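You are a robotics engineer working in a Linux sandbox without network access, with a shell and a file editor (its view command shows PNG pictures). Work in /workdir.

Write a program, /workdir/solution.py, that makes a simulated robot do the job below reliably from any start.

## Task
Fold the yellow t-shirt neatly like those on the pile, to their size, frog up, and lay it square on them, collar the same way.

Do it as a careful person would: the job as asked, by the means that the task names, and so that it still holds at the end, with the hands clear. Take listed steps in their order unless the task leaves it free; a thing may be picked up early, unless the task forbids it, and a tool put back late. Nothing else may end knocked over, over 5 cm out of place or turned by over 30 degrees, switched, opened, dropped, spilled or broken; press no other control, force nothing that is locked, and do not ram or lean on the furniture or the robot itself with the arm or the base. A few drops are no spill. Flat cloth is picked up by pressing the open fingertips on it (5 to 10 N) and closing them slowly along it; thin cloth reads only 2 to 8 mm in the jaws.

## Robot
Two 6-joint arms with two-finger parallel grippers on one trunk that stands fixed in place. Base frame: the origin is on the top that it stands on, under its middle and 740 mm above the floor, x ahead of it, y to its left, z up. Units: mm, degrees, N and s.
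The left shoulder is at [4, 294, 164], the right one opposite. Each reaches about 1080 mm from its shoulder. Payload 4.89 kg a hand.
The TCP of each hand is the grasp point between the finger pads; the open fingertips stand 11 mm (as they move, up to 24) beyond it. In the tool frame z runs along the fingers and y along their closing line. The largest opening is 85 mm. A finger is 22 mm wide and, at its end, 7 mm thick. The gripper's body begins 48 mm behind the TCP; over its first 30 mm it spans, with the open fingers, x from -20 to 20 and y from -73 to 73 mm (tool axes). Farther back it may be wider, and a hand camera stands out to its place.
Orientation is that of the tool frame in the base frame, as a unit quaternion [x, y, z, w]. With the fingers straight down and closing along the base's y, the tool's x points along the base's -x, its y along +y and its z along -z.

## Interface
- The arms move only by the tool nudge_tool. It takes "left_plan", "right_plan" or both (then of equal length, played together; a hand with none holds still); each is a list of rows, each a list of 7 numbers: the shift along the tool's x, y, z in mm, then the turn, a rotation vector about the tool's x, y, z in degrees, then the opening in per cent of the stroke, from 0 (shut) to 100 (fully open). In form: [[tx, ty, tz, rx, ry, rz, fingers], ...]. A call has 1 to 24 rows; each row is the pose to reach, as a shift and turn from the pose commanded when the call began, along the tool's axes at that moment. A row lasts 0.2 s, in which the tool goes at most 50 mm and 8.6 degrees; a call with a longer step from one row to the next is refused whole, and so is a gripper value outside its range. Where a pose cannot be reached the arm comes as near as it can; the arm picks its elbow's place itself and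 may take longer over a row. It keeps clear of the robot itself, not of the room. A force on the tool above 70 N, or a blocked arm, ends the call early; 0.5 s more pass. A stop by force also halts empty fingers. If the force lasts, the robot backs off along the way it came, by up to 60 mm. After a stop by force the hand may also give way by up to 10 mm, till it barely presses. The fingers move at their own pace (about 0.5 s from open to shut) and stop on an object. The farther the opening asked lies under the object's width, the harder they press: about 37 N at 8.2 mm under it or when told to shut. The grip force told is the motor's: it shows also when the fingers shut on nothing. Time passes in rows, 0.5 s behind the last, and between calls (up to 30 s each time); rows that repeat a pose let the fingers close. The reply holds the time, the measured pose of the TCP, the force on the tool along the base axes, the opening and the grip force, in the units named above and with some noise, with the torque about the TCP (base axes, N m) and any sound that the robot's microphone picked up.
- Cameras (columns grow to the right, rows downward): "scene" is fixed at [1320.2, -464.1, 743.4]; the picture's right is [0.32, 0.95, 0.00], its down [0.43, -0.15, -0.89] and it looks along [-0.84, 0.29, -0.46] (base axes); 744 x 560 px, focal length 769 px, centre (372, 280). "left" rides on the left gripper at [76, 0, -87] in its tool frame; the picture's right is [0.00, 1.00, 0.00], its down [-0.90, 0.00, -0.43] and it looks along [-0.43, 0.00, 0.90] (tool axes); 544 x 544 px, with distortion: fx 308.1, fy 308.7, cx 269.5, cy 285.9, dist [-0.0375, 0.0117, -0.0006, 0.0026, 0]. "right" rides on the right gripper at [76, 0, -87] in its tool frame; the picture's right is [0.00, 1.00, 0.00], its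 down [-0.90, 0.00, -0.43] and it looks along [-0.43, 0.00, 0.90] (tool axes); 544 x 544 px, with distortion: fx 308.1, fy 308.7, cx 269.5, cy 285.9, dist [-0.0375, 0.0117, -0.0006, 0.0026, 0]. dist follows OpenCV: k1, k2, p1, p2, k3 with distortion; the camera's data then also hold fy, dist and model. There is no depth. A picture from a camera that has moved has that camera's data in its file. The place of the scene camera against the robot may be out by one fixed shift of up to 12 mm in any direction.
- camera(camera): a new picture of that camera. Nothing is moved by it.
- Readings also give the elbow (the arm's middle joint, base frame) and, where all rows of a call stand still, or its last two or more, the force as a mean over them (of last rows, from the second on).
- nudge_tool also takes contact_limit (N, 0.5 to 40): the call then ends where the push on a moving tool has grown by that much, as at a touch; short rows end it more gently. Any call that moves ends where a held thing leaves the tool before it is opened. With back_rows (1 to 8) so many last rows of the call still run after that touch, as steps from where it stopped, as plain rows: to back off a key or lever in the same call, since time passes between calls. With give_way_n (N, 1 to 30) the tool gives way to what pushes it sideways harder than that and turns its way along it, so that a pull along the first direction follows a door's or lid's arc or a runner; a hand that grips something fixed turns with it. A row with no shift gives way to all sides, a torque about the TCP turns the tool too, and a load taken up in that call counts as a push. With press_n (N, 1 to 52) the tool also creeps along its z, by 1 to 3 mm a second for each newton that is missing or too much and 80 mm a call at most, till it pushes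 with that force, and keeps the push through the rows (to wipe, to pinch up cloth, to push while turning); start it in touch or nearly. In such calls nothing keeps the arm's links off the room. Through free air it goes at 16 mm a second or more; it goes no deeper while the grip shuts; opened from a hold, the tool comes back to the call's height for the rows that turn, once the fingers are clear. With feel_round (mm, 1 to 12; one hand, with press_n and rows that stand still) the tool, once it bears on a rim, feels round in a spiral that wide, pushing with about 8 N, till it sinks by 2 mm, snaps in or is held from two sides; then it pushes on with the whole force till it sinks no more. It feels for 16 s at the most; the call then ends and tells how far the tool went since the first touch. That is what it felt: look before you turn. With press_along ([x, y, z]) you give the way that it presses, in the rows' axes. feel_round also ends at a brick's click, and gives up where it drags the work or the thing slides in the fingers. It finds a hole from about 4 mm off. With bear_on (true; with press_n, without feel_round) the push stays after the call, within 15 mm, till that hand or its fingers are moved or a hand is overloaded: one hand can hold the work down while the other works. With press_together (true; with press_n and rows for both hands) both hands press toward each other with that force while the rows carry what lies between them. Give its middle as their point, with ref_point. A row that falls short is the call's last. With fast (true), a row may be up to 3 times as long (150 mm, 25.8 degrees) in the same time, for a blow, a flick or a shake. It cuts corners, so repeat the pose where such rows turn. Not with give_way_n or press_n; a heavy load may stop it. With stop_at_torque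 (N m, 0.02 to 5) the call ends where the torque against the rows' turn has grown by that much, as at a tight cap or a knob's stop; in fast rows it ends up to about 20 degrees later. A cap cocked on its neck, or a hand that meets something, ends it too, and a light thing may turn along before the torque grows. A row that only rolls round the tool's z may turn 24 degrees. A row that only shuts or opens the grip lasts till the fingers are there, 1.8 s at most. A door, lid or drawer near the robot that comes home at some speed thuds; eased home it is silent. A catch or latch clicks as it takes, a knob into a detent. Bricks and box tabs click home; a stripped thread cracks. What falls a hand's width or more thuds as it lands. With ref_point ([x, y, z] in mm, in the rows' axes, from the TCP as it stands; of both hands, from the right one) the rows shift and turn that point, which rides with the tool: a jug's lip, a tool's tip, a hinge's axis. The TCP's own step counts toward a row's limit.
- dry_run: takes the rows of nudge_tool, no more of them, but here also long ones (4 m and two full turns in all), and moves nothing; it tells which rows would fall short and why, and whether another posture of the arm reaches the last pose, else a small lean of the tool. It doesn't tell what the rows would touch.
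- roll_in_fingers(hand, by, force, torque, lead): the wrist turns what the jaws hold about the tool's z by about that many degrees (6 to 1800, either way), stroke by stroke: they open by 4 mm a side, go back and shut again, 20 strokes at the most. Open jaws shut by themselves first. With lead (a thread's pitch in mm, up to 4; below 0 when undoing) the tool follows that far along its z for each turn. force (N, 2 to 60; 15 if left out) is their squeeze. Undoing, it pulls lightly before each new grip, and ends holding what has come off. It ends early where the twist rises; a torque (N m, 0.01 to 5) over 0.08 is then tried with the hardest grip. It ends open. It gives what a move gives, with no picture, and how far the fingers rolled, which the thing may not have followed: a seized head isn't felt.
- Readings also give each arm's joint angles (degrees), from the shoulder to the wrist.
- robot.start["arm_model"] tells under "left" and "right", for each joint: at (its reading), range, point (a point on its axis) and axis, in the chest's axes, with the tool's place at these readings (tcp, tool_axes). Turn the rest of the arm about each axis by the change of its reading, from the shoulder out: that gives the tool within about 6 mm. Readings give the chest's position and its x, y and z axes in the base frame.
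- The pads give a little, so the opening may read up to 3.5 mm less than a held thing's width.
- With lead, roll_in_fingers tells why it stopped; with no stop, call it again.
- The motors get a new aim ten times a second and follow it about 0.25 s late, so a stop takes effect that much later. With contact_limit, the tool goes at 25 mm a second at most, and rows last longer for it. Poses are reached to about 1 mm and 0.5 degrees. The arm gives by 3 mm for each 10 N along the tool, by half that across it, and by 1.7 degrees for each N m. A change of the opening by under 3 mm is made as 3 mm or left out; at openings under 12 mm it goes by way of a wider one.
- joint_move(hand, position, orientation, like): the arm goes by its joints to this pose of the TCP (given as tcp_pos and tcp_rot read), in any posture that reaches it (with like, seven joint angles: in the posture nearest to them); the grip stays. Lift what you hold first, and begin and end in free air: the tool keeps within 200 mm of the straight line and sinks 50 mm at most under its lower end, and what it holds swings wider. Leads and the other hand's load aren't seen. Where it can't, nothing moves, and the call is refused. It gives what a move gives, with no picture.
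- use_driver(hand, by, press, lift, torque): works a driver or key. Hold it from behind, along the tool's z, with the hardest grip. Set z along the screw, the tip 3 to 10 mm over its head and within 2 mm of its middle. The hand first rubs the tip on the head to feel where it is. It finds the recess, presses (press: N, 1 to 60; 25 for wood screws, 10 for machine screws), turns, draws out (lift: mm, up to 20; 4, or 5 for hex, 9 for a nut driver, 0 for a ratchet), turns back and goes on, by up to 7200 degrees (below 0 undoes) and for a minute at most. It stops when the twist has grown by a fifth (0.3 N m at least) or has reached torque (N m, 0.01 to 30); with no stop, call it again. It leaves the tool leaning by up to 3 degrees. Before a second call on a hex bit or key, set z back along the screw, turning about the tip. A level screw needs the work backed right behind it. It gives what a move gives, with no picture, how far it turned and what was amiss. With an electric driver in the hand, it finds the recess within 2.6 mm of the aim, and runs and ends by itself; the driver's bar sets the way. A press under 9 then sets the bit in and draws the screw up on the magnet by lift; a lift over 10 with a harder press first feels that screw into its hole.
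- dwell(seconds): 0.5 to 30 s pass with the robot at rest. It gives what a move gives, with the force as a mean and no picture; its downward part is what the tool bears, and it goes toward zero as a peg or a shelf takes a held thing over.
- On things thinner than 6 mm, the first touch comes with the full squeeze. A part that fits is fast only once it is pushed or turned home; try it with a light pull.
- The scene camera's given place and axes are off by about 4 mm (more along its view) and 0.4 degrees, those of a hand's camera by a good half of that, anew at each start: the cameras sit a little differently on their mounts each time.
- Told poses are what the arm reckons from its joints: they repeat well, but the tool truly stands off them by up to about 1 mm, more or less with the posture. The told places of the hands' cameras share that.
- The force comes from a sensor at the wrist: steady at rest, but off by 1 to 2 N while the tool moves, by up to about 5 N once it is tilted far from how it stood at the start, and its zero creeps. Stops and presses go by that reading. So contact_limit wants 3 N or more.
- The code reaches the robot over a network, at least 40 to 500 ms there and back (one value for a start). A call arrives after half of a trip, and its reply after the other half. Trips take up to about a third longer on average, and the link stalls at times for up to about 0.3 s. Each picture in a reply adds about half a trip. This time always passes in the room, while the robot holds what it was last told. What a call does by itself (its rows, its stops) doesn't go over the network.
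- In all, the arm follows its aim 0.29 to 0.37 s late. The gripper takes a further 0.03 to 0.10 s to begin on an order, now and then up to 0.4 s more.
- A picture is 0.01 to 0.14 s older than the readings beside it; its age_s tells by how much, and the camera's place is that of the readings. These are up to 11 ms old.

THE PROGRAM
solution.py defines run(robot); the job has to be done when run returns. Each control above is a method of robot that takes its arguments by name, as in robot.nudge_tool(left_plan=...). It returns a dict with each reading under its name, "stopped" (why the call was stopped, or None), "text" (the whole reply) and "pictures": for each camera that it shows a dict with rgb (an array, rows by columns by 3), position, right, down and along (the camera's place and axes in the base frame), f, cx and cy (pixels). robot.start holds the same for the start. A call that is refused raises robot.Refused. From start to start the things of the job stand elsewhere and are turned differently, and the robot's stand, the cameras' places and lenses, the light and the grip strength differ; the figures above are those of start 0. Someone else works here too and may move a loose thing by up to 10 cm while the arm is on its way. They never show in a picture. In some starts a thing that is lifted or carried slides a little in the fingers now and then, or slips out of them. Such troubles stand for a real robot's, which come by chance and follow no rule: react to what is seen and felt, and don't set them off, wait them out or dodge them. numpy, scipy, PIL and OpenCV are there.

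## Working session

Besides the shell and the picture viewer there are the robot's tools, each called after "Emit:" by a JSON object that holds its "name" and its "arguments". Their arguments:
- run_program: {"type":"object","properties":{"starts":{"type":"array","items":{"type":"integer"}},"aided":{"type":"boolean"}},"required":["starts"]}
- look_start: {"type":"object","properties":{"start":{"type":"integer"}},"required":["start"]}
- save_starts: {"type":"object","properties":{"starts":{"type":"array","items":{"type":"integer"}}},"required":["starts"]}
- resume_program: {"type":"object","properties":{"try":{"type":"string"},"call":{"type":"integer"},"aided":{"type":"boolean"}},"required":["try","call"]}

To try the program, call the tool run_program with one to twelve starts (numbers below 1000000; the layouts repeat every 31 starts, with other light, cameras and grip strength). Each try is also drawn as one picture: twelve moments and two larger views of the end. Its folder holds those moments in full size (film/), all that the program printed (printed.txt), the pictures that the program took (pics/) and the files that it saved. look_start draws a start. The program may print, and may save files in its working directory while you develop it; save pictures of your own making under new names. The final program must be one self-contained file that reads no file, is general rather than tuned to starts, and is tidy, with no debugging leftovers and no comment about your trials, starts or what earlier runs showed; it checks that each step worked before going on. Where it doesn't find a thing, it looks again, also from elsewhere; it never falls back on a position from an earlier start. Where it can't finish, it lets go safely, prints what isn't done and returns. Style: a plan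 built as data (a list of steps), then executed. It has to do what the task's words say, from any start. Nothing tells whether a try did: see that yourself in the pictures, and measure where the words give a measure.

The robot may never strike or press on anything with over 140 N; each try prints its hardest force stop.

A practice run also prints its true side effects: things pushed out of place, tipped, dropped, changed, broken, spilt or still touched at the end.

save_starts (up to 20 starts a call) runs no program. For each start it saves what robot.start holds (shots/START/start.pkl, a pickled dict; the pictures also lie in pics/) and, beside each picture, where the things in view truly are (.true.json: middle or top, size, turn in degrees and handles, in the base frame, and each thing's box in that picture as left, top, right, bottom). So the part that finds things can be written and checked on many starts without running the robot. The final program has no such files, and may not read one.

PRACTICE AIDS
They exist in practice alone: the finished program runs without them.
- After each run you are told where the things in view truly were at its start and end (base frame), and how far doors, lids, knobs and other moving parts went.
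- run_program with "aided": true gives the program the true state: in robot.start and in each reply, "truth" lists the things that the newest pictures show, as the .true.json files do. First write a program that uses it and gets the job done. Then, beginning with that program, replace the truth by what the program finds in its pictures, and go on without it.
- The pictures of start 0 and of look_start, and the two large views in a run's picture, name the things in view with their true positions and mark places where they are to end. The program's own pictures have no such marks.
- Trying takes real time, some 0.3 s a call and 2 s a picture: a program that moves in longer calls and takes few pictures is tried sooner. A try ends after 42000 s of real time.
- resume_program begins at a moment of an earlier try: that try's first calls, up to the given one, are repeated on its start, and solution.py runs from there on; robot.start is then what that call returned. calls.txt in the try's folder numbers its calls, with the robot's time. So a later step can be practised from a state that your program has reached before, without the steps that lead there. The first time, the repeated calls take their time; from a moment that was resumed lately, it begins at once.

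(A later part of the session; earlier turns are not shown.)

```bash
cd /workdir; cat dev/vision.py
```

```text
# ---------------------------------------------------------------- vision

SHIRT_LENGTH, SHIRT_WIDTH = 428.0, 302.0
FOLDED_LENGTH, FOLDED_WIDTH = 214.0, 182.0
FROG_TO_MIDDLE, FROG_SLANT, FROG_AREA = (46.0, -3.0), 1.5, 5900.0
PILE_HEIGHT = 42.0
# half the outline of the spread shirt, up from the hem and out from the middle
SHIRT = np.array([[0, 151], [110, 151], [232, 152], [225, 180], [303, 243], [380, 132], [428, 52]], float)
PX = 2.0
ORIGIN = np.array([-20.0, -540.0])
GRID = ORIGIN + PX * np.stack(np.meshgrid(np.arange(410), np.arange(540), indexing="ij"), -1)


def sample(image, points, outside=0.0):
    return ndimage.map_coordinates(image.astype(float), np.moveaxis((points - ORIGIN) / PX, -1, 0),
                                   order=1, cval=outside)


def paint(polygon):
    mask = np.zeros(GRID.shape[:2], np.uint8)
    cv2.fillPoly(mask, [np.round((polygon - ORIGIN) / PX)[:, ::-1].astype(np.int32)], 1)
    return mask > 0


def area(mask):
    return mask.sum() * PX ** 2


def grow(mask, mm):
    return cv2.distanceTransform((~mask).astype(np.uint8), cv2.DIST_L2, 5) <= mm / PX


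def pieces(mask, least):
    """The connected parts of a mask that cover at least so many square millimetres, largest first."""
    labels, _ = ndimage.label(mask)
    areas = np.bincount(labels.ravel())[1:] * PX ** 2
    return [labels == i + 1 for i in np.argsort(-areas) if areas[i] >= least]


class TopView:
    """A hand camera's picture laid out on a level plane, with the colours taken relative to the table's."""

    def __init__(self, picture, height):
        self.picture, self.eye, self.height = picture, np.array(picture["position"], float), height
        rgb, self.seen = self.pixels(GRID)
        middle = rgb[self.seen & (np.abs(GRID[..., 0] - 330) < 200) & (np.abs(GRID[..., 1]) < 480)]
        blueness = middle[:, 2] / middle.sum(1)
        self.colour = rgb / np.median(middle[blueness > np.percentile(blueness, 85) - 0.04], axis=0)
        red, green, blue = cv2.GaussianBlur(self.colour, (0, 0), 0.7).transpose(2, 0, 1)
        yellow = (blue < 0.7 * green) & (green > 0.76 * red) & (green - blue > 0.14)
        self.frog = self.seen & (green > 1.2 * red) & (green > 1.25 * blue) & (green > 0.3)
        self.water = self.seen & (green > 1.25 * red) & (blue > 1.2 * red) & (green > 0.4) & grow(yellow, 25)
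        cloth = self.seen & (yellow | self.frog | self.water | grow(self.frog, 30) & (green > 1.2 * red)) & (GRID[..., 0] > 10) & (np.abs(GRID[..., 1]) < 530)
        self.cloth = ndimage.binary_fill_holes(ndimage.binary_closing(ndimage.binary_opening(cloth), iterations=2))

    def pixels(self, points):
        """The colours at a grid of places on the plane, and which of them the picture shows."""
        camera = self.picture
        rays = np.dstack([points, np.full(points.shape[:2], self.height)]) - self.eye
        depth = np.maximum(rays @ camera["along"], 1.0)
        u, v = rays @ camera["right"] / depth, rays @ camera["down"] / depth
        k1, k2, p1, p2, k3 = camera.get("dist", np.zeros(5))
        r = np.minimum(u * u + v * v, 2)
        gain = 1 + r * (k1 + r * (k2 + r * k3))
        column = camera["f"] * (u * gain + 2 * p1 * u * v + p2 * (r + 2 * u * u)) + camera["cx"]
        row = camera.get("fy", camera["f"]) * (v * gain + p1 * (r + 2 * v * v) + 2 * p2 * u * v) + camera["cy"]
        image = np.asarray(camera["rgb"], np.float32)
        fingers = (v > 0.55) | (v > 0.125) & (np.abs(u) > 0.3) & (np.abs(u) < 0.3 + 1.6 * v)
        seen = (r < 2) & (row > 1) & (column > 1) & (column < image.shape[1] - 2) & ~fingers
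        return cv2.remap(image, column.astype(np.float32), row.astype(np.float32), cv2.INTER_LINEAR) + 1, seen

    def shifted(self, points, height):
        """Where points that stand at another height show in this view."""
        return self.eye[:2] + (points - self.eye[:2]) * (self.eye[2] - self.height) / (self.eye[2] - height)

    def shows_all_of(self, mask):
        return bool(self.seen[grow(mask, 5)].all())

    def add(self, other):
        """Fills in from another view what this one does not show."""
        for name in ("cloth", "frog", "water", "seen"):
            setattr(self, name, getattr(self, name) | getattr(other, name) & ~ndimage.binary_erosion(self.seen, iterations=3))

    def far_edge(self):
        """How far ahead the bare table reaches."""
        bare = self.seen & ~grow(self.cloth, 25) & (np.abs(GRID[..., 1]) < 440)
        shade = np.log(cv2.GaussianBlur(self.colour, (0, 0), 1.0) + 0.02)
        step = np.abs(shade[6:] - shade[:-6]).max(-1) > 0.13
        both = bare[6:] & bare[:-6]
        edge = ((step & both).sum(1) > 0.65 * both.sum(1)) & (both.sum(1) > 25) & (GRID[3:-3, 0, 0] > 420)
        return float(GRID[3:-3, 0, 0][edge][0]) + 5 if edge.any() else float(GRID[bare][:, 0].max())

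    def shows_floor_beyond(self, edge):
        beyond = self.seen & (GRID[..., 0] > edge + 20) & (np.abs(GRID[..., 1]) < 300)
        return beyond.any() and np.median(self.colour[beyond]) < 0.8


@dataclass
class Box:
    """A rectangle: its middle, the heading of its collar end, and its size along and across that."""
    middle: np.ndarray
    angle: float
    length: float
    width: float

    def point(self, along, aside=0.0):
        axis = direction(self.angle)
        return self.middle + np.multiply.outer(along, axis) + np.multiply.outer(aside, across(axis))

    def local(self, points):
        axis = direction(self.angle)
        return (points - self.middle) @ np.stack([axis, across(axis)], 1)

    def corners(self, margin=0.0):
        return self.point(np.array([1, 1, -1, -1]) * (self.length / 2 + margin),
                          np.array([1, -1, -1, 1]) * (self.width / 2 + margin))

    def distance(self, points):
        over = np.abs(self.local(points)) - [self.length / 2, self.width / 2]
        return np.linalg.norm(np.maximum(over, 0), axis=-1) + np.minimum(over.max(-1), 0)


def outline(mask):
    contours, _ = cv2.findContours(mask.astype(np.uint8), cv2.RETR_EXTERNAL, cv2.CHAIN_APPROX_NONE)
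    return ORIGIN + PX * max(contours, key=len)[:, 0, ::-1]


def depth_map(mask):
    """How far each place lies inside a mask (mm; below zero outside)."""
    return PX * (ndimage.distance_transform_edt(mask) - ndimage.distance_transform_edt(~mask))


def box_around(frog, angle):
    """The folded shirt with this heading whose frog lies at this place."""
    return Box(Box(frog, angle, 0.0, 0.0).point(*FROG_TO_MIDDLE), angle, FOLDED_LENGTH, FOLDED_WIDTH)


def find_prints(view):
    """For each whole frog on its water, the folded shirt that it would belong to, and how much of its rim shows there."""
    found = []
    for frog in pieces(ndimage.binary_opening(view.frog, iterations=2), 3500):
        waters = [water for water in pieces(view.water & grow(frog, 26), 1100) if (water & grow(frog, 6)).any()]
        if waters and view.shows_all_of(frog | waters[0]):
            middle = GRID[frog].mean(0)
            box = box_around(middle, heading(middle - GRID[waters[0]].mean(0)) - FROG_SLANT)
            corners = box.corners()
            rim = corners + np.linspace(0, 1, 12)[:, None, None] * (np.roll(corners, 1, 0) - corners)
            found.append((box, (np.abs(sample(depth_map(view.cloth), rim)) < 12).mean()))
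    return found


def find_pile(picture):
    prints = [entry for entry in find_prints(TopView(picture, PILE_HEIGHT)) if entry[1] > 0.5]
    return max(prints, key=lambda entry: entry[1])[0] if prints else None


def frogs_on(view, pile):
    return [frog for frog in pieces(ndimage.binary_opening(view.frog, iterations=2), 3500) if pile.distance(GRID[frog].mean(0)) < 0]


def find_laid(view, pile):
    """The folded shirt that the one whole frog on the pile belongs to; its water may be hidden."""
    frogs = frogs_on(view, pile)
    if len(frogs) != 1 or area(frogs[0]) > 1.35 * FROG_AREA:
        return None
    prints = [box for box, _ in find_prints(view) if pile.distance(box.middle) < 0]
    return box_around(GRID[frogs[0]].mean(0), prints[0].angle if len(prints) == 1 else pile.angle)


def footing(inside, spots, closing):
    """How far inside the cloth both open fingers stand."""
    half = (OPENING + FINGER) / 2 * direction(closing).T
    return np.minimum(sample(inside, spots + half), sample(inside, spots - half))


def tip_grip(mask, tip):
    """The spot nearest to a tip of the cloth where both fingers find cloth, and the heading of their closing line."""
    points = GRID[mask]
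    pointing = heading(tip - points[np.linalg.norm(points - tip, axis=1) < 60].mean(0))
    depth, shift, turn = (part.ravel() for part in np.meshgrid(np.arange(16, 60, 2), np.arange(-12, 13, 2), [90, 65, 115, 0]))
    spots = tip - np.outer(depth, direction(pointing)) + np.outer(shift, direction(pointing + 90))
    lacking = np.maximum(4.5 - footing(depth_map(mask), spots, pointing + turn), 0)
    best = (np.hypot(depth, shift) + np.abs(turn - 90) / 8 + 10 * lacking).argmin()
    return spots[best], pointing + turn[best]


def spaced(points, gap, count):
    """The first few of these points that keep a gap between them."""
    kept = []
    while len(points) and len(kept) < count:
        kept.append(points[0])
        points = points[np.linalg.norm(points - points[0], axis=1) > gap]
    return kept


def first_footing(mask, outside, inward, least):
    """The first place on the way in from outside that lies at least so far inside the cloth."""
    places = outside + np.outer(np.arange(0, 200), inward)
    return places[np.minimum(sample(depth_map(mask), places), least).argmax()]


def stitching(view, edge):
    """How clearly a dark line runs along a piece of the outline, a hem's width inside it."""
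    dips = []
    for part in np.array_split(edge[8:-8], 7):
        along = np.linalg.svd(part - part.mean(0))[2][0]
        along *= np.sign(along @ (part[-1] - part[0]))
        strip = part.mean(0) + np.arange(-18, 19)[:, None, None] * along + np.arange(0, 24)[:, None] * across(along)
        shade = np.log(view.pixels(strip)[0][..., :2].mean(axis=(0, 2)))
        dips.append((np.minimum(shade[:-8], shade[8:]) - shade[4:-4])[4:].max())
    return float(np.median(dips))


def find_hem(view, mask):
    """The two ends of a straight, stitched edge of a hem's length; the cloth lies to the left of their line."""
    rim = outline(mask)
    count = len(rim)
    back, ahead = (np.roll(rim, k, 0) - rim for k in (10, -10))
    bend = wrap(np.degrees(np.arctan2(ahead[:, 1], ahead[:, 0]) - np.arctan2(-back[:, 1], -back[:, 0])))
    corners = np.flatnonzero((bend > 40) & (bend + np.arange(count) * 1e-6 == ndimage.maximum_filter1d(
        bend + np.arange(count) * 1e-6, 21, mode="wrap")))
    found = []
    for i, j in itertools.permutations(corners, 2):
        edge, chord = np.roll(rim, -i, 0)[:(j - i) % count + 1], rim[j] - rim[i]
        if 248 < np.linalg.norm(chord) < 330 and np.abs((edge - rim[i]) @ across(unit(chord))).max() < 22:
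            found.append((stitching(view, edge), rim[i], rim[j]))
    found = sorted((entry for entry in found if entry[0] > 0.04), key=lambda entry: -entry[0])
    return found[0][1:] if found else None


def farthest_pair(mask):
    rim = outline(mask)
    i, j = np.unravel_index(np.linalg.norm(rim[:, None] - rim, axis=-1).argmax(), (len(rim), len(rim)))
    return rim[i], rim[j]


def sleeve_tips(mask, travel):
    """For a shirt that was laid down by a sleeve and a hem corner: the free sleeve, the held one, and that corner."""
    rim = outline(mask)
    held = [rim[(rim @ (0.6 * travel + sign * across(travel))).argmax()] for sign in (1, -1)]
    scores = np.linalg.norm(rim - np.array(held)[:, None], axis=-1) - 1.5 * rim @ travel
    which, free = np.unravel_index(scores.argmax(), scores.shape)
    return rim[free], held[which], held[1 - which]


def roughness(view, box, along, aside):
    """How sharp the edges of light and shade are in a part of a box."""
    places = box.point(*np.meshgrid(np.arange(*along), np.arange(*aside)))
    shade = cv2.GaussianBlur(np.log(view.pixels(places)[0][..., :2].mean(-1)), (0, 0), 1.5)
    return float(np.percentile(np.hypot(*np.gradient(shade)), 96))


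def shirt_points(body, points):
    """Places on a shirt's body, given as in SHIRT."""
    return body.point(*((points / [SHIRT_LENGTH, SHIRT_WIDTH] - [0.5, 0]) * [body.length, body.width]).T)


def find_body(mask):
    """The shirt's body where its hem and both sides show, and how far its shoulders are off their places."""
    rim, inside = outline(mask), depth_map(mask)
    steps = np.linspace(0, 1, 12)[:, None]
    lines = [a + steps * np.subtract(b, a) for a, b in (((0, 10), (0, 120)), ((30, 151), (190, 151)), ((385, 124), (422, 62)))]
    hem, sides, shoulders = (np.r_[line, line * [1, -1]] for line in lines)

    def misfit(numbers, points):
        return sample(inside, shirt_points(Box(numbers[:2], *numbers[2:]), points), -30)

    guesses = []
    for angle in range(0, 360, 4):
        a, b = (rim[(rim @ direction(angle + turn)).argmax()] for turn in (135, -135))
        width, axis = np.linalg.norm(a - b), across(unit(b - a))
        if 230 < width < 330:
            guesses.append(np.r_[(a + b + axis * SHIRT_LENGTH) / 2, heading(axis), SHIRT_LENGTH, max(width, 280)])
    if not guesses:
        return None, np.inf
    probes = np.r_[hem, sides, shoulders]
    guess = min(guesses, key=lambda numbers: np.minimum(np.abs(misfit(numbers, probes)), 25).mean())
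    fit = optimize.least_squares(lambda numbers: np.r_[misfit(numbers, probes), (numbers[3] - SHIRT_LENGTH) / 4],
                                 guess, loss="soft_l1", f_scale=3.0, max_nfev=40).x
    if np.abs(misfit(fit, np.r_[hem, sides])).mean() > 7 or fit[3] < 270 or not 265 < fit[4] < 335:
        return None, np.inf
    return Box(fit[:2], *fit[2:]), np.abs(misfit(fit, shoulders)).reshape(2, -1).mean(1).max()


def aimed_at_collar(body, mask):
    """A body turned about its hem so that its middle line runs between the two tips of the collar; None unless both show."""
    rim = outline(mask)
    along, aside = body.local(rim).T
    left, right = (rim[np.where((sign * aside > 15) & (sign * aside < 90), along + 0.1 * sign * aside, 0).argmax()] for sign in (1, -1))
    if not 88 < np.linalg.norm(left - right) < 120:
        return None
    hem = body.point(-body.length / 2)
    axis = unit((left + right) / 2 - hem)
    return replace(body, middle=hem + axis * body.length / 2, angle=heading(axis))
```

```bash
cd /workdir; cat dev/handle.py
```

```text
# ---------------------------------------------------------------- handling cloth

PRESS = 7.0
PINCH_LEAN = 20.0         # a hand that leans farther gathers the cloth badly
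RELEASE_LEAN = 58.0       # the hand leans this far to lay a turned-over edge down flat


@dataclass
class Grip:
    """One hand's part in a carry: where it pinches, the heading of its closing line, and where it goes from there.

    The yaws of the route count from the yaw of the pinch."""
    spot: np.ndarray
    closing: float
    route: list = ()
    top: float = 7.0
    opening: float = OPENING
    lean: tuple = (0.0, 0.0)

    def path(self, yaw):
        """Two waypoints down to the cloth, then the route."""
        down = [Way(at(self.spot, self.top + rise), yaw, self.opening, self.lean, 45.0, self.opening > 0) for rise in (60, 0)]
        return down + [replace(way, yaw=way.yaw + yaw) for way in self.route]


def edge_grip(mask, outside, inward, least=4.5, tilt=5.0, opening=OPENING, top=5.0):
    """A grip across the edge that is met on the way in from outside, and the place of the cloth under its inner finger."""
    outer = first_footing(mask, outside, inward, least)
    inner = outer + inward * (opening + FINGER)
    return Grip((outer + inner) / 2, heading(inward), (), top, opening, -tilt * inward), inner


def assign(grips, idle, hands, space):
    """Picks the hands and yaws that suit these grips best; returns the arms' room, those hands and the paths of both."""
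    options = []
    for order in itertools.permutations(hands, len(grips)):
        for yaws in itertools.product(*([wrap(grip.closing - 90), wrap(grip.closing + 90)] for grip in grips)):
            paths = {hand: grip.path(yaw) for hand, grip, yaw in zip(order, grips, yaws)}
            count = len(paths[order[0]])
            paths = {hand: paths.get(hand, [idle[hand]] * count) for hand in HANDS}
            poses, cost = choose_leans(refine(paths)[0], space)
            options.append((cost + 0.5 * max(np.abs(yaws)), poses, order, paths))
    _, poses, order, paths = min(options, key=lambda option: option[0])
    return room_along(poses, space).min(), order, paths


def pinch_lean(paths, space):
    """How far the hands must lean to get down to the cloth."""
    poses = choose_leans(refine({hand: path[:2] for hand, path in paths.items()})[0], space)[0]
    return max(path[1].level * np.linalg.norm(poses[hand][-1, 5:] - path[1].lean) for hand, path in paths.items())


def span_between(grips):
    """The length of cloth that is left between two pinches."""
    line = grips[0].spot - grips[1].spot
    return np.linalg.norm(line) - sum(grip.opening / 4 * abs(direction(grip.closing) @ unit(line)) for grip in grips)


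def together(grips, route):
    """Two grips that keep the cloth between them taut while their middle follows a route."""
    angle, span = heading(grips[0].spot - grips[1].spot), span_between(grips)
    return [replace(grip, route=[replace(way, tip=way.tip + at(direction(angle + way.yaw), 0) * sign * span / 2) for way in route])
            for grip, sign in zip(grips, (1, -1))]


def hoisting(start, end, height, turn, clear):
    """The route that lifts cloth straight up to a clear height and hangs it up, turned, over another place."""
    return [Way(at(start, clear), 0.0, 0.0)] + [
        Way(at(start + share * (end - start), clear + (height - clear) * min(1.6 * share, 1)), share * turn, 0.0)
        for share in (0.3, 0.65, 1.0)]


def releasing(end, rest, travel, turn, lean):
    """The route that puts a pinch down at this height, opens it and draws the fingers out along the way it travelled."""
    away = end + travel * (10 + 0.75 * lean)
    return [Way(at(end, rest), turn, 0.0, travel * lean), Way(at(end, rest), turn, 26.0, travel * lean),
            Way(at(away, rest + 20), turn, 26.0, travel * lean), Way(at(away, rest + 75), turn, 26.0, travel * lean * 0.6)]


def laying(start, end, travel, length, turn, drag, clear=110.0):
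    """The route that hangs cloth of this length up, lays it down so that it trails behind a place, and lets go."""
    first = end - travel * (length + drag)
    return hoisting(start, first, length + 25, turn, clear) + [
        Way(at(first + travel * 45, length - 20), turn, 0.0),
        Way(at(end - travel * 55, 40), turn, 0.0)] + releasing(end, 5.0, travel, turn, 0.0)


def folding(grip, end, rest):
    """The route that folds a pinched spot over to a place and lets it go at this height."""
    radius, inward = np.linalg.norm(end - grip.spot) / 2, unit(end - grip.spot)
    route = [Way(at(grip.spot + inward * radius * far, radius * high + rest * far / 2 + 4), 0.0, 0.0,
                 inward * RELEASE_LEAN * part + np.multiply(grip.lean, 1 - part))
             for far, high, part in ((0.3, 0.7, 0.25), (1.0, 0.85, 0.6), (1.7, 0.5, 0.9))]
    return route + releasing(end, rest, inward, 0.0, RELEASE_LEAN)


def sweeping(start, end, height):
    """The route that brushes down what stands up between two places, with the fingers trailing."""
    lean = 0.6 * RELEASE_LEAN * unit(end - start)
    return [Way(at(place, height + rise), 0.0, 26.0, lean, speed=speed)
            for place, rise, speed in ((start, 50, ROW_MM), (start, 0, ROW_MM), (end, 0, 30), (end, 65, ROW_MM))]


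def turning_over(start, inward, length, flap, foot, travel):
    """The route that hangs a folded shirt up by its open end, stands its fold on the pile and lays it down from there.

    The opened fingers then go on low, and the trailing one unrolls the flap that they held."""
    turn = wrap(heading(travel) - heading(inward))
    lifted, hung = start + inward * length * 0.8, length + PILE_HEIGHT
    route = [Way(at(start + inward * 15, 45), 0.0, 0.0, speed=25),
             Way(at(start + inward * 55, length * 0.75), 0.0, 0.0, speed=30),
             Way(at(lifted, hung + 35), 0.0, 0.0, speed=30),
             Way(at((lifted + foot) / 2, hung + 45), turn / 2, 0.0, speed=32),
             Way(at(foot - travel * 10, hung + 35), turn, 0.0, speed=22),
             Way(at(foot, hung + 2), turn, 0.0, speed=15)]
    down = [(0.35 * length, 0.8 * length + 4, 0, 25), (0.75 * length, 0.42 * length + 9, 0, 25), (length, 15, 0, 20),
            (length + 10, 15, 34, 20), (length + flap + 40, 12, 34, 17), (length + flap + 44, 80, 34, 30)]
    return route + [Way(at(foot + travel * far, PILE_HEIGHT + high), turn, opening, speed=speed) for far, high, opening, speed in down]


def stroking(start, end, height, closing):
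    """The grip that strokes from one place to another with the shut fingers."""
    return Grip(start, closing, [Way(at(end, height), 0.0, 0.0, speed=12), Way(at(end, height + 70), 0.0, 0.0, speed=25)], height, 0.0)
```

```bash
cd /workdir; head -c 29000 dev/job.py
```

```text
# ---------------------------------------------------------------- the job

def note(*text):
    pass


STATION = 60.0        # the laid shirt is measured and drawn this far ahead of its middle and behind it
DRAG_LAG = 6.0        # a fingertip slides this far before the shirt follows it
IDLE = {hand: Way(np.array([400.0, 420 * SIDE[hand], 260.0]), 0.0, STROKE, slack=30) for hand in HANDS}


def eye_over(xy, height, tilt=12.0):
    """The hand's pose that puts its camera over a place."""
    return Way(at(xy, height) - tool_axes(0.0, (tilt, 0.0))[0] @ [76, 0, -87 - TIP], 0.0, STROKE, (tilt, 0.0), slack=15)


class Job:
    def __init__(self, robot):
        self.arms = Arms(robot)
        self.pile = self.view = self.shirt = self.body = self.top_view = self.travel = None
        self.edge = 550.0
        self.side = 1.0
        self.moves = []
        self.misses = self.weak_pinches = self.strokes = 0
        self.off_middle = 0.0
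        self.laid = False

    # ---- looking

    @property
    def near(self):
        """The hand on the free side of the table."""
        return HANDS[int(self.side > 0)]

    @property
    def far(self):
        """The hand on the pile's side."""
        return HANDS[int(self.side < 0)]

    def parking(self):
        x, y = self.pile.middle
        return {self.near: eye_over((440, -150 * self.side), 665),
                self.far: eye_over((np.clip(x + 20, 290, 440), self.side * np.clip(abs(y), 270, 320)), 520)}

    def survey(self):
        for x, y in ((400, 240), (300, 260), (470, 180)):
            self.arms.travel({hand: [eye_over((x, y * SIDE[hand]), 560)] for hand in HANDS})
            pictures = [self.arms.picture(hand) for hand in HANDS]
            piles = [pile for pile in map(find_pile, pictures) if pile]
            if piles:
                self.pile = piles[0]
                self.side = np.sign(self.pile.middle[1])
                views = [TopView(picture, 4.0) for picture in pictures]
                self.edge = min(view.far_edge() for view in views)
                if not any(view.shows_floor_beyond(self.edge) for view in views):
                    self.arms.space.front = self.edge + 85
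                self.arms.space.side[self.near] += 70
                note("pile", self.pile, "edge", self.edge, self.arms.space)
                return

    def knows_pile(self):
        return self.pile is not None

    def off_pile(self, view):
        """The largest piece of cloth beside the pile."""
        corners = self.pile.corners(10)
        shape = np.concatenate([view.shifted(corners, z) for z in (0, PILE_HEIGHT + 25 * self.laid)])
        beside = view.cloth & ~paint(cv2.convexHull(shape.astype(np.float32))[:, 0])
        return next(iter(pieces(ndimage.binary_opening(beside, iterations=2), 4000)), None)

    def look(self):
        if self.pile is None:
            return
        poses = self.parking()
        self.arms.travel({hand: [pose] for hand, pose in poses.items()})
        picture = self.arms.picture(self.far)
        if self.laid:
            self.top_view = TopView(picture, PILE_HEIGHT + 16)
        else:
            self.pile = find_pile(picture) or self.pile
        self.view = TopView(self.arms.picture(self.near), 4.0)
        for elsewhere in ((250, 0), (500, -250 * self.side), None):
            self.shirt = self.off_pile(self.view)
            if not elsewhere or (self.laid if self.shirt is None else self.view.shows_all_of(self.shirt)):
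                break
            x, y = elsewhere if self.shirt is None else GRID[grow(self.shirt, 5) & ~self.view.seen].mean(0)
            eye = np.clip(x + 60, 280, 620), -self.side * np.clip(-self.side * y, 0, 300)
            self.arms.travel({self.near: [eye_over(eye, 480)], self.far: [poses[self.far]]})
            self.view.add(TopView(self.arms.picture(self.near), 4.0))
        if self.shirt is None and not self.laid:
            raise Setback("the shirt is not in sight")

    def beside_pile(self):
        return self.shirt is not None and area(self.shirt) > 15000

    def face_up(self):
        return area(self.view.frog & self.shirt) > 150

    def rim(self):
        """The shirt's outline, along and across its body."""
        return self.body.local(outline(self.shirt)).T

    # ---- room on the table

    def place_for(self, half, angle, spread, x_wanted):
        """The pose near this heading in which a shape lies best on the free table.

        The shape is given by half its outline: along, across, and how far each point must stay from the table's far edge."""
        along, aside, margin = np.r_[half, np.multiply(half, [1, -1, 1])].T
        options = []
        middles = np.stack(np.meshgrid(np.arange(250, 500, 5), -self.side * np.arange(0, 320, 10)), -1).reshape(-1, 1, 2)
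        for turn in np.arange(-spread, spread + 1, 5):
            points = middles + Box(np.zeros(2), angle + turn, 0, 0).point(along, aside)
            x, y = points[..., 0], np.abs(points[..., 1])
            over = [33 - self.pile.distance(points), 2 * (x + margin - self.edge), (y - 420) / 2,
                    (200 - np.hypot(x - 60, y - 420)) / 2, (150 - np.hypot(x, y)) / 2]
            cost = sum(np.maximum(part, 0).max(1) ** 2 for part in over) + 0.5 * turn ** 2
            cost += 0.01 * middles[:, 0, 1] ** 2 + 0.03 * (middles[:, 0, 0] - x_wanted) ** 2
            options.append((cost.min(), middles[cost.argmin(), 0].astype(float), angle + turn))
        _, middle, angle = min(options, key=lambda option: option[0])
        note("place", middle, angle)
        return middle, direction(angle)

    def folding_heading(self):
        """The collar's heading for folding: away from that of the pile, since the shirt is turned over onto it."""
        return 0.0 if abs(wrap(self.pile.angle)) > 90 else 180.0

    def places(self, axis, fingers=(0.0, 0.0), turn_over=False):
        """Places for the spread shirt that the hands can turn it to from this axis, those nearest to the folding heading first.

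        The fingers need room, too, where they let it go. Yields the shirt's middle, the direction of its collar and the hands' turn."""
        shape = np.c_[np.r_[SHIRT - [SHIRT_LENGTH / 2, 0], [fingers]], [20, 20, 20, -60, -60, 15, -3, -60]]
        collars = [(self.folding_heading(), 25), (90 * self.side, 15), (-90 * self.side, 15), (self.folding_heading() + 180, 25)]
        for collar, spread in collars[:3 + turn_over]:
            middle, toward = self.place_for(shape, collar, spread, 410)
            turn = wrap(heading(toward) - heading(axis) + 180 * turn_over)
            if abs(turn) < 135:
                yield middle, toward, turn

    # ---- carrying

    def reach_for(self, choices, hands=HANDS):
        """Goes to the first of these sets of grips that the arms can take with ease; returns its hands and the routes from there."""
        tried = []
        for grips in choices:
            room, order, paths = assign(grips, IDLE, hands, self.arms.space)
            if room > -22:
                strain = max(-3 - room, 0) + max(pinch_lean(paths, self.arms.space) - PINCH_LEAN, 0)
                tried.append((round(strain), order, paths))
                if tried[-1][0] == 0:
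                    break
        if not tried:
            raise Setback("the arms cannot reach a carry")
        strain, hands, paths = min(tried, key=lambda option: option[0])
        note("take %d strain %.0f" % (len(tried), strain), {h: (paths[h][1].tip[:2], round(paths[h][1].yaw)) for h in hands})
        self.arms.travel({hand: path[:2] for hand, path in paths.items()})
        return hands, {hand: path[2:] for hand, path in paths.items()}

    def check_hold(self, hands):
        if not all(self.arms.holds(hand) for hand in hands):
            raise Setback("a pinch came up empty")

    def take(self, choices, hands=HANDS, force=PRESS):
        """Reaches for a set of grips and pinches the cloth there; returns the routes."""
        hands, routes = self.reach_for(choices, hands)
        self.arms.pinch(hands, force)
        self.check_hold(hands)
        return routes

    def let_go(self):
        """Brings what the hands may hold down over the free table, opens them and raises them."""
        ways = {hand: self.arms.here(hand) for hand in HANDS}
        carrying = [hand for hand, way in ways.items() if way.opening < 10 and way.tip[2] > 90]
        shift = np.zeros(3)
        if carrying:
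            x, y, _ = np.mean([ways[hand].tip for hand in carrying], 0)
            shift[:2] = np.clip(x, 350, self.edge - 150) - x, -self.side * np.clip(-self.side * y, 0, 280) - y
        plans = []
        for share in ([1, 1, 0], [1, 0, 0], [0, 0, 0]):
            paths = {}
            for hand, way in ways.items():
                over = way = replace(way, slack=45 * (way.tip[2] > 90))
                if hand in carrying:
                    over = replace(way, tip=way.tip + shift * share)
                    way = replace(over, tip=at(over.tip, 90))
                opened = replace(way, opening=max(way.opening, 50))
                paths[hand] = [over, way, opened, replace(opened, tip=at(way.tip, max(way.tip[2], 150)), lean=(0.0, 0.0), slack=45)]
            plans.append(self.arms.plan(paths))
        self.arms.send(max(plans, key=lambda plan: min(plan[1], -5))[0])

    # ---- spreading

    def on_table(self):
        """The part of the shirt that the fingers can be pressed on."""
        return self.shirt & (GRID[..., 0] < self.edge - 4)

    def grips_at(self, tips):
        return [Grip(*tip_grip(self.on_table(), tip)) for tip in tips]

    def single_grips(self):
        """Where one hand may pick the shirt up, the best places first: by its tips, or else by its top."""
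        if self.laid and not self.beside_pile():
            return [Grip(self.pile.middle + [ahead, -aside * self.side], 45.0 * self.side, top=PILE_HEIGHT + 25)
                    for ahead, aside in ((0, 40), (40, 20), (-30, 30), (0, 0))]
        mask = self.on_table()
        rim, points = outline(mask), GRID[mask]
        far = self.pile.distance(rim) if self.laid else np.linalg.norm(rim - points.mean(0), axis=1)
        grips = [Grip(*tip_grip(mask, tip), top=10) for tip in spaced(rim[np.argsort(-far)], 70, 5)]
        return grips + [Grip(points[depth_map(mask)[mask].argmax()], 90.0, top=20)]

    def lay_by_one(self, grips):
        """Hangs the shirt from one pinch and lays it out long; after a miss another grip comes first."""
        middle, travel = self.place_for([[-270, 70, 20], [-170, 135, 20], [0, 110, 20], [200, 0, 30]], -90 * self.side, 30, 400)
        first, hands = self.misses % len(grips), HANDS if self.laid or self.misses else [self.near]
        self.misses += 1

        def laid_out(grip):
            turn = np.clip(wrap(heading(travel) - grip.closing + 90, 180), -45, 45)
            return [replace(grip, route=laying(grip.spot, middle + 200 * travel, travel, 460, turn, -10, 300 if self.laid else 110))]

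        self.arms.move(self.take(map(laid_out, grips[first:] + grips[:first]), hands))
        self.misses, self.laid = 0, False

    def lay_by_two(self, tips, choices, length, widest=0.0):
        """Hangs the shirt between two of its tips, draws it taut and lays it down; a choice is (end, travel, turn)."""
        grips = self.grips_at(tips)
        routes = self.take(together(grips, laying((grips[0].spot + grips[1].spot) / 2, end, travel, length, turn, 40))
                           for end, travel, turn in choices)
        self.travel = unit((routes["left"][-1].tip - routes["left"][3].tip)[:2])
        line = routes["left"][3].tip - routes["right"][3].tip
        span, outward = np.linalg.norm(line), unit(line)
        if widest > span + 12:
            taut = {hand: replace(route[3], tip=route[3].tip + SIDE[hand] * outward * (widest - span) / 2)
                    for hand, route in routes.items()}
            self.arms.move({hand: route[:4] + [taut[hand]] for hand, route in routes.items()}, upto=4)
            self.check_hold(HANDS)
            self.arms.move({hand: [replace(way, lean=self.arms.pose[hand].lean, slack=9, speed=5)]
                            for hand, way in taut.items()}, contact_limit=3.5)
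            gained = np.linalg.norm(self.arms.pose["left"].tip - self.arms.pose["right"].tip) - 4 - span
            note("span", span, "gained", gained)
            routes = {hand: [replace(way, tip=way.tip + SIDE[hand] * outward * gained / 2) for way in route[4:]]
                      for hand, route in routes.items()}
        self.arms.move(routes)

    def lay_by_ends(self, tips):
        """Lays the shirt out by the two ends of its length, which opens it."""
        middle, travel = self.place_for([[165, 220, 40], [60, 200, 30], [0, 145, 30], [-80, 145, 30], [-165, 145, 30]], 0.0, 20, 430)
        turn = wrap(heading(across(travel)) - heading(tips[0] - tips[1]), 180)
        turns = [turn, wrap(turn + 180)][:1 + (abs(turn) > 50)]
        self.lay_by_two(tips, [(middle + 165 * travel, travel, turn) for turn in turns], 335, 430)

    def lay_by_top(self, tips, hem, length, widest=0.0):
        """Lays the shirt face down by two upper tips that lie so far above its hem, which lets the hem fall straight."""
        axis = across(unit(tips[0] - tips[1]))
        fingers = length - 165, max(widest, np.linalg.norm(tips[0] - tips[1])) / 2 + 10
        places = self.places(axis * np.sign(axis @ (tips[0] - hem)), fingers, self.face_up())
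        self.lay_by_two(tips, ((middle + (length - 200) * toward, toward, turn) for middle, toward, turn in places), length + 30, widest)

    def lay_by_sleeves(self, tips):
        self.lay_by_top(tips[:2], tips[2], 305, 430)

    def lay_by_shoulders(self, body):
        rim = outline(self.on_table())
        along, aside = body.local(rim).T
        tips = [rim[(along + 0.55 * sign * aside - 400 * (sign * aside < 110)).argmax()] for sign in (-1, 1)]
        self.lay_by_top(tips, body.middle, body.local(np.mean(tips, 0))[0] + body.length / 2 - 14)

    def lay_by_hem(self, hem):
        """Lays the shirt out by its hem, which lets the shoulders and sleeves fall straight."""
        places = self.places(across(unit(hem[1] - hem[0])))
        self.lay_by_two(hem, ((middle - 208 * toward, -toward, turn) for middle, toward, turn in places), 425, 255)

    def corners_toward(self, angle):
        """The shirt's two outermost corners on one side, with the cloth to the left of their line."""
        rim = outline(self.on_table())
        return [rim[(rim @ direction(angle + turn)).argmax()] for turn in (-45, 45)]

    def next_move(self):
        """The move that brings the shirt, as it lies now, nearest to lying flat, and what to take it by."""
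        if 0 < len(self.moves) < 9 and not self.laid:
            last, twice = self.moves[-1], self.moves[-2:] == self.moves[-1:] * 2
            body, off = find_body(self.shirt)
            hem = find_hem(self.view, self.shirt) if last != "one" else None
            ends = farthest_pair(self.on_table())
            note("body", body, "off %.0f" % off, "hem", hem, "ends", ends, "face up", self.face_up())
            if last == "shoulders":
                trailing = self.corners_toward(heading(-self.travel))
                hem = trailing if 240 < np.linalg.norm(trailing[0] - trailing[1]) < 330 else hem
            elif body and body.length > 370 and off < 20:
                if last in ("hem", "turn") and (twice or self.face_up() or body.width < 297):
                    return "shoulders", self.lay_by_shoulders, body
                hem = self.corners_toward(body.angle + 180)
            if hem and not (twice and last in ("hem", "turn")):
                near_enough = abs(wrap(heading(hem[1] - hem[0]) + 90 - self.folding_heading())) < 135
                return "hem" if near_enough else "turn", self.lay_by_hem, hem
            if last == "ends" or last == "sleeves" and not twice:
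                return "sleeves", self.lay_by_sleeves, sleeve_tips(self.on_table(), self.travel)
            if last not in ("sleeves", "dropped") and np.linalg.norm(ends[0] - ends[1]) > 320:
                return "ends", self.lay_by_ends, ends
        return "one", self.lay_by_one, self.single_grips()

    def spread(self):
        name, move, hold = self.next_move()
        note("MOVE", name)
        self.moves = [] if name == "one" else self.moves
        self.moves.append("dropped")
        move(hold)
        self.moves[-1] = name

    def lies_flat(self):
        if self.laid or self.moves[-1] not in ("hem", "turn") or self.face_up():
            return False
        body, off = find_body(self.shirt)
        if body is None or abs(wrap(body.angle - self.folding_heading())) > 45:
            return False
        self.body = aimed_at_collar(body, self.shirt)
        if self.body is None:
            note("no collar")
            return False
        aside = self.rim()[1]
        farthest = body.point(np.array([-1, -1, 1, 1]) * (body.length / 2 - 18), np.array([140, -140, 70, -70]))[:, 0].max()
        note("flat?", body, "off %.1f" % off, "sleeves", aside.min(), aside.max())
        return body.length > 421 and body.width > 297 and off < 12 and min(aside.max(), -aside.min()) > 168 and farthest < self.edge - 3

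    # ---- folding

    def edge_fold(self, outside, inward, crease, loss, rest, brushed=120.0, **pinch):
        """The grip that takes an edge, met on the way in from outside, turns it over a crease and brushes it down."""
        grip, held = edge_grip(self.shirt, outside, inward, **pinch)
        depth = (crease - held) @ inward
        end = held + inward * (2 * depth - loss)
        brush = sweeping(end - inward * min(depth - loss - 8, brushed), end + inward * 42, 1.2 * rest + 6.5)
        return replace(grip, route=folding(grip, end, rest) + brush)

    def overhang(self, sign):
        """How far the shirt stands out beyond the line of this side's fold, from the hem to the shoulder."""
        along, aside = self.rim()
        stations = np.arange(along.min() + 20, along.max() - 35, 20)
        return np.array([np.max(sign * aside[np.abs(along - a) < 11], initial=0) for a in stations]) - FOLDED_WIDTH / 2

    def in_place(self):
        """Whether the body still lies at full length near where it was spread."""
        along, aside = self.rim()
        ends = along[np.abs(aside) < 70]
        return len(ends) > 0 and abs(np.ptp(ends) - SHIRT_LENGTH) < 22 and abs(ends.min() + ends.max()) / 2 < 35

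    def fold_side(self, sign):
        self.moves = []
        body, half = self.body, FOLDED_WIDTH / 2
        inward = -sign * across(direction(body.angle))
        along, aside = self.rim()
        aside = sign * aside
        grips = []
        if aside[along < -130].max() > half + 25:
            hem = along[(aside > half) & (aside < half + 50)].min()
            grips.append(self.edge_fold(body.point(hem + 30, sign * 200), inward, body.point(0.0, sign * (half - 11)), 0.0, 6.0))
        cuff = np.where(along > 20, aside + 0.4 * along, 0).argmax()
        if aside[along > 20].max() > half + 25:
            sleeve = min(along[cuff], body.length / 2 - (105 if aside[cuff] > 205 else 122))
            grips.append(self.edge_fold(body.point(sleeve, sign * 280), inward, body.point(0.0, sign * (half - 2)), 0.0,
                                        6.0 + 6 * (sign < 0), least=6.0))
        if not grips:
            raise Setback("the side does not lie straight")
        self.arms.move(self.take([grips] + [[grip] for grip in grips[::-1]]))

    def sides_folded(self, signs):
        overhang = np.concatenate([self.overhang(sign) for sign in signs])
        note("profile", signs, overhang.round())
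        return self.in_place() and overhang.max() < 28 and overhang.min() > -24

    def sides(self, first, last):
        """Where the shirt's two sides run, across the body, between two places along it."""
        along, aside = self.rim()
        within = (along > first) & (along < last)
        return np.median(aside[within & (aside > 30)]), np.median(aside[within & (aside < -30)])

    def fold_half(self):
        body, along = self.body, self.rim()[0]
        sides = self.sides(along.min() + 15, along.min() + 55)
        crease = body.point(along.max() - FOLDED_LENGTH - 12)
        note("hem sides", sides)
        self.arms.move(self.take(
            [self.edge_fold(body.point(along.min() - 20, side - sign * inset), direction(body.angle), crease, 20.0, 16.0, 55.0,
                            least=least, top=8.0) for side, sign in zip(sides, (1, -1))]
            for least, inset in ((6.0, 20), (6.0, 28), (12.0, 14), (18.0, 20), (28.0, 20), (28.0, 30))))

    def packet_ends(self):
        """Where the fold and the collar of the halved shirt lie along the body."""
        along, aside = self.rim()
        return np.median(along[along < along.min() + 18]), along.max()

    def halved(self):
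        fold, neck = self.packet_ends()
        overhang = np.r_[self.overhang(1), self.overhang(-1)]
        note("halved", fold, neck, overhang.round())
        return 222 < neck - fold < 266 and overhang.max() < 35 and overhang.min() > -30

    # ---- onto the pile

    def lay_on_pile(self):
        body, inward = self.body, -direction(self.body.angle)
        fold, neck = self.packet_ends()
        middle = self.off_middle = np.mean(self.sides(fold + 25, neck - 45))
        opening = min(np.clip(2 * (neck - fold) - body.length + 14, 56, 74) + 9 * self.weak_pinches, 82)
        grips, held = zip(*(edge_grip(self.shirt, body.point(neck + 20, middle + sign * 66), inward, 6.0, 6.0, opening, 6.0)
                            for sign in (1, -1)))
        length, flap = body.local(np.mean(held, 0))[0] - fold + opening / 4 - 12, 0.75 * opening + 15
        note("packet", fold, neck, middle, length, opening)
        routes = self.take((together(grips, turning_over((grips[0].spot + grips[1].spot) / 2, inward, length, flap - short,
                                                         self.pile.point(118 - (neck - fold) + ahead), direction(self.pile.angle)))
                            for ahead, short in ((4, 0), (11, 0), (4, 18), (18, 18))), force=10.0)
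        if min(map(self.arms.width, HANDS)) < 5.5 - self.weak_pinches:
            self.weak_pinches += 1
            raise Setback("a pinch missed some of the layers")
        self.laid, self.weak_pinches, self.strokes = True, 0, 0
        self.arms.move(routes)

    def top_rim(self):
        """The outline of the pile and what lies on it."""
        return outline(min(pieces(self.top_view.cloth, 20000), key=lambda piece: np.linalg.norm(GRID[piece].mean(0) - self.pile.middle)))

    def laid_print(self):
        """The folded shirt that the frog on top of the pile belongs to."""
        return find_laid(self.top_view, self.pile)

    def curled(self):
        """Whether the collar end stands up or lies turned back."""
        scores = [roughness(self.top_view, self.laid_print(), (27, 56), aside) for aside in ((-72, 0), (0, 72))]
        note("rough %.3f %.3f" % tuple(scores))
        return max(scores) > 0.068

    def wrinkled(self):
        """Whether a wrinkle takes up part of the frog."""
        return area(frogs_on(self.top_view, self.pile)[0]) < 0.93 * FROG_AREA

    def offsets(self):
        """How far the laid shirt lies ahead of its place, and to the left of it at its collar end and at its fold.

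        Sideways, this is the mean of what the frog and the outline tell."""
        laid = self.laid_print()
        along, aside = self.pile.local(self.top_rim()).T
        offsets = [self.pile.local(laid.middle)[0] - 2]
        for station in (STATION, -STATION):
            near = aside[np.abs(along - station) < 20]
            offsets.append((self.pile.local(laid.point(station, -self.off_middle))[1] + near.max() + near.min()) / 2)
        note("offsets", np.round(offsets))
        return offsets

    def on_pile(self, margin=70.0):
        """Whether the shirt lies frog up on the pile, collar the same way, with all of it within a margin of the edges."""
        laid = self.laid and not self.beside_pile() and self.laid_print()
        if not laid:
            return False
        shift, turn = self.pile.local(laid.middle), wrap(laid.angle - self.pile.angle)
        beyond = self.pile.distance(self.top_rim()).max()
        note("on pile", shift, turn, beyond, area(frogs_on(self.top_view, self.pile)[0]))
        return max(np.abs(shift).max(), beyond) < margin and abs(turn) < 4 + 0.3 * margin

    def lies_neat(self):
        """Whether the shirt lies smooth and square on the pile; the more strokes it has had, the less exactly it need lie."""
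        play = min(10 + 2 * self.strokes, 16)
        return self.on_pile(20.0) and not self.curled() and not self.wrinkled() and np.abs(self.offsets()).max() < play

    def worth_stroking(self):
        """Whether what is amiss on the pile is something that strokes can mend."""
        return self.on_pile(85.0) and (self.curled() or np.abs(self.offsets()).max() > 7)

    def stroke(self, lines, height):
        """Strokes from place to place on the pile, with both hands at once where they have room."""
        strokes = [stroking(self.pile.point(*start), self.pile.point(*end), PILE_HEIGHT + height, self.pile.angle) for start, end in lines]
        note("stroke", np.round(lines).tolist(), height)
        at_once = assign(strokes, IDLE, HANDS, self.arms.space)[0] > 5
        for group in [strokes] if at_once else [[stroke] for stroke in strokes]:
            self.arms.move(self.reach_for([group])[1])

    def drag(self, ahead, front, back, height):
        """Draws the shirt back from these offsets with two fingertips, at the end that has to lead."""
        at_collar = abs(front) - 2 * ahead > abs(back)
        station, left = (STATION, front) if at_collar else (-STATION, back)
        lines = []
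        for aside in (55.0, -55.0):
            place = np.array([station - 5, aside])
            offset = np.array([ahead - aside * (front - back) / (2 * STATION), left])
            lines.append((place + offset, place - DRAG_LAG * unit(offset) * (np.linalg.norm(offset) > 6)))
        self.stroke(lines, height - 3 * at_collar)

    def smooth(self):
        """Strokes the collar end flat if it is curled, or else draws the shirt square onto the pile."""
        ahead, front, back = self.offsets()
        height = max(14 - 1.5 * self.strokes, 11)
        self.strokes += 1
        if self.curled():
            self.stroke([((ahead + 55, front + aside), (ahead + 122, front + aside)) for aside in (60, -60)], height - 2)
        else:
            self.drag(ahead, front, back, height)
```

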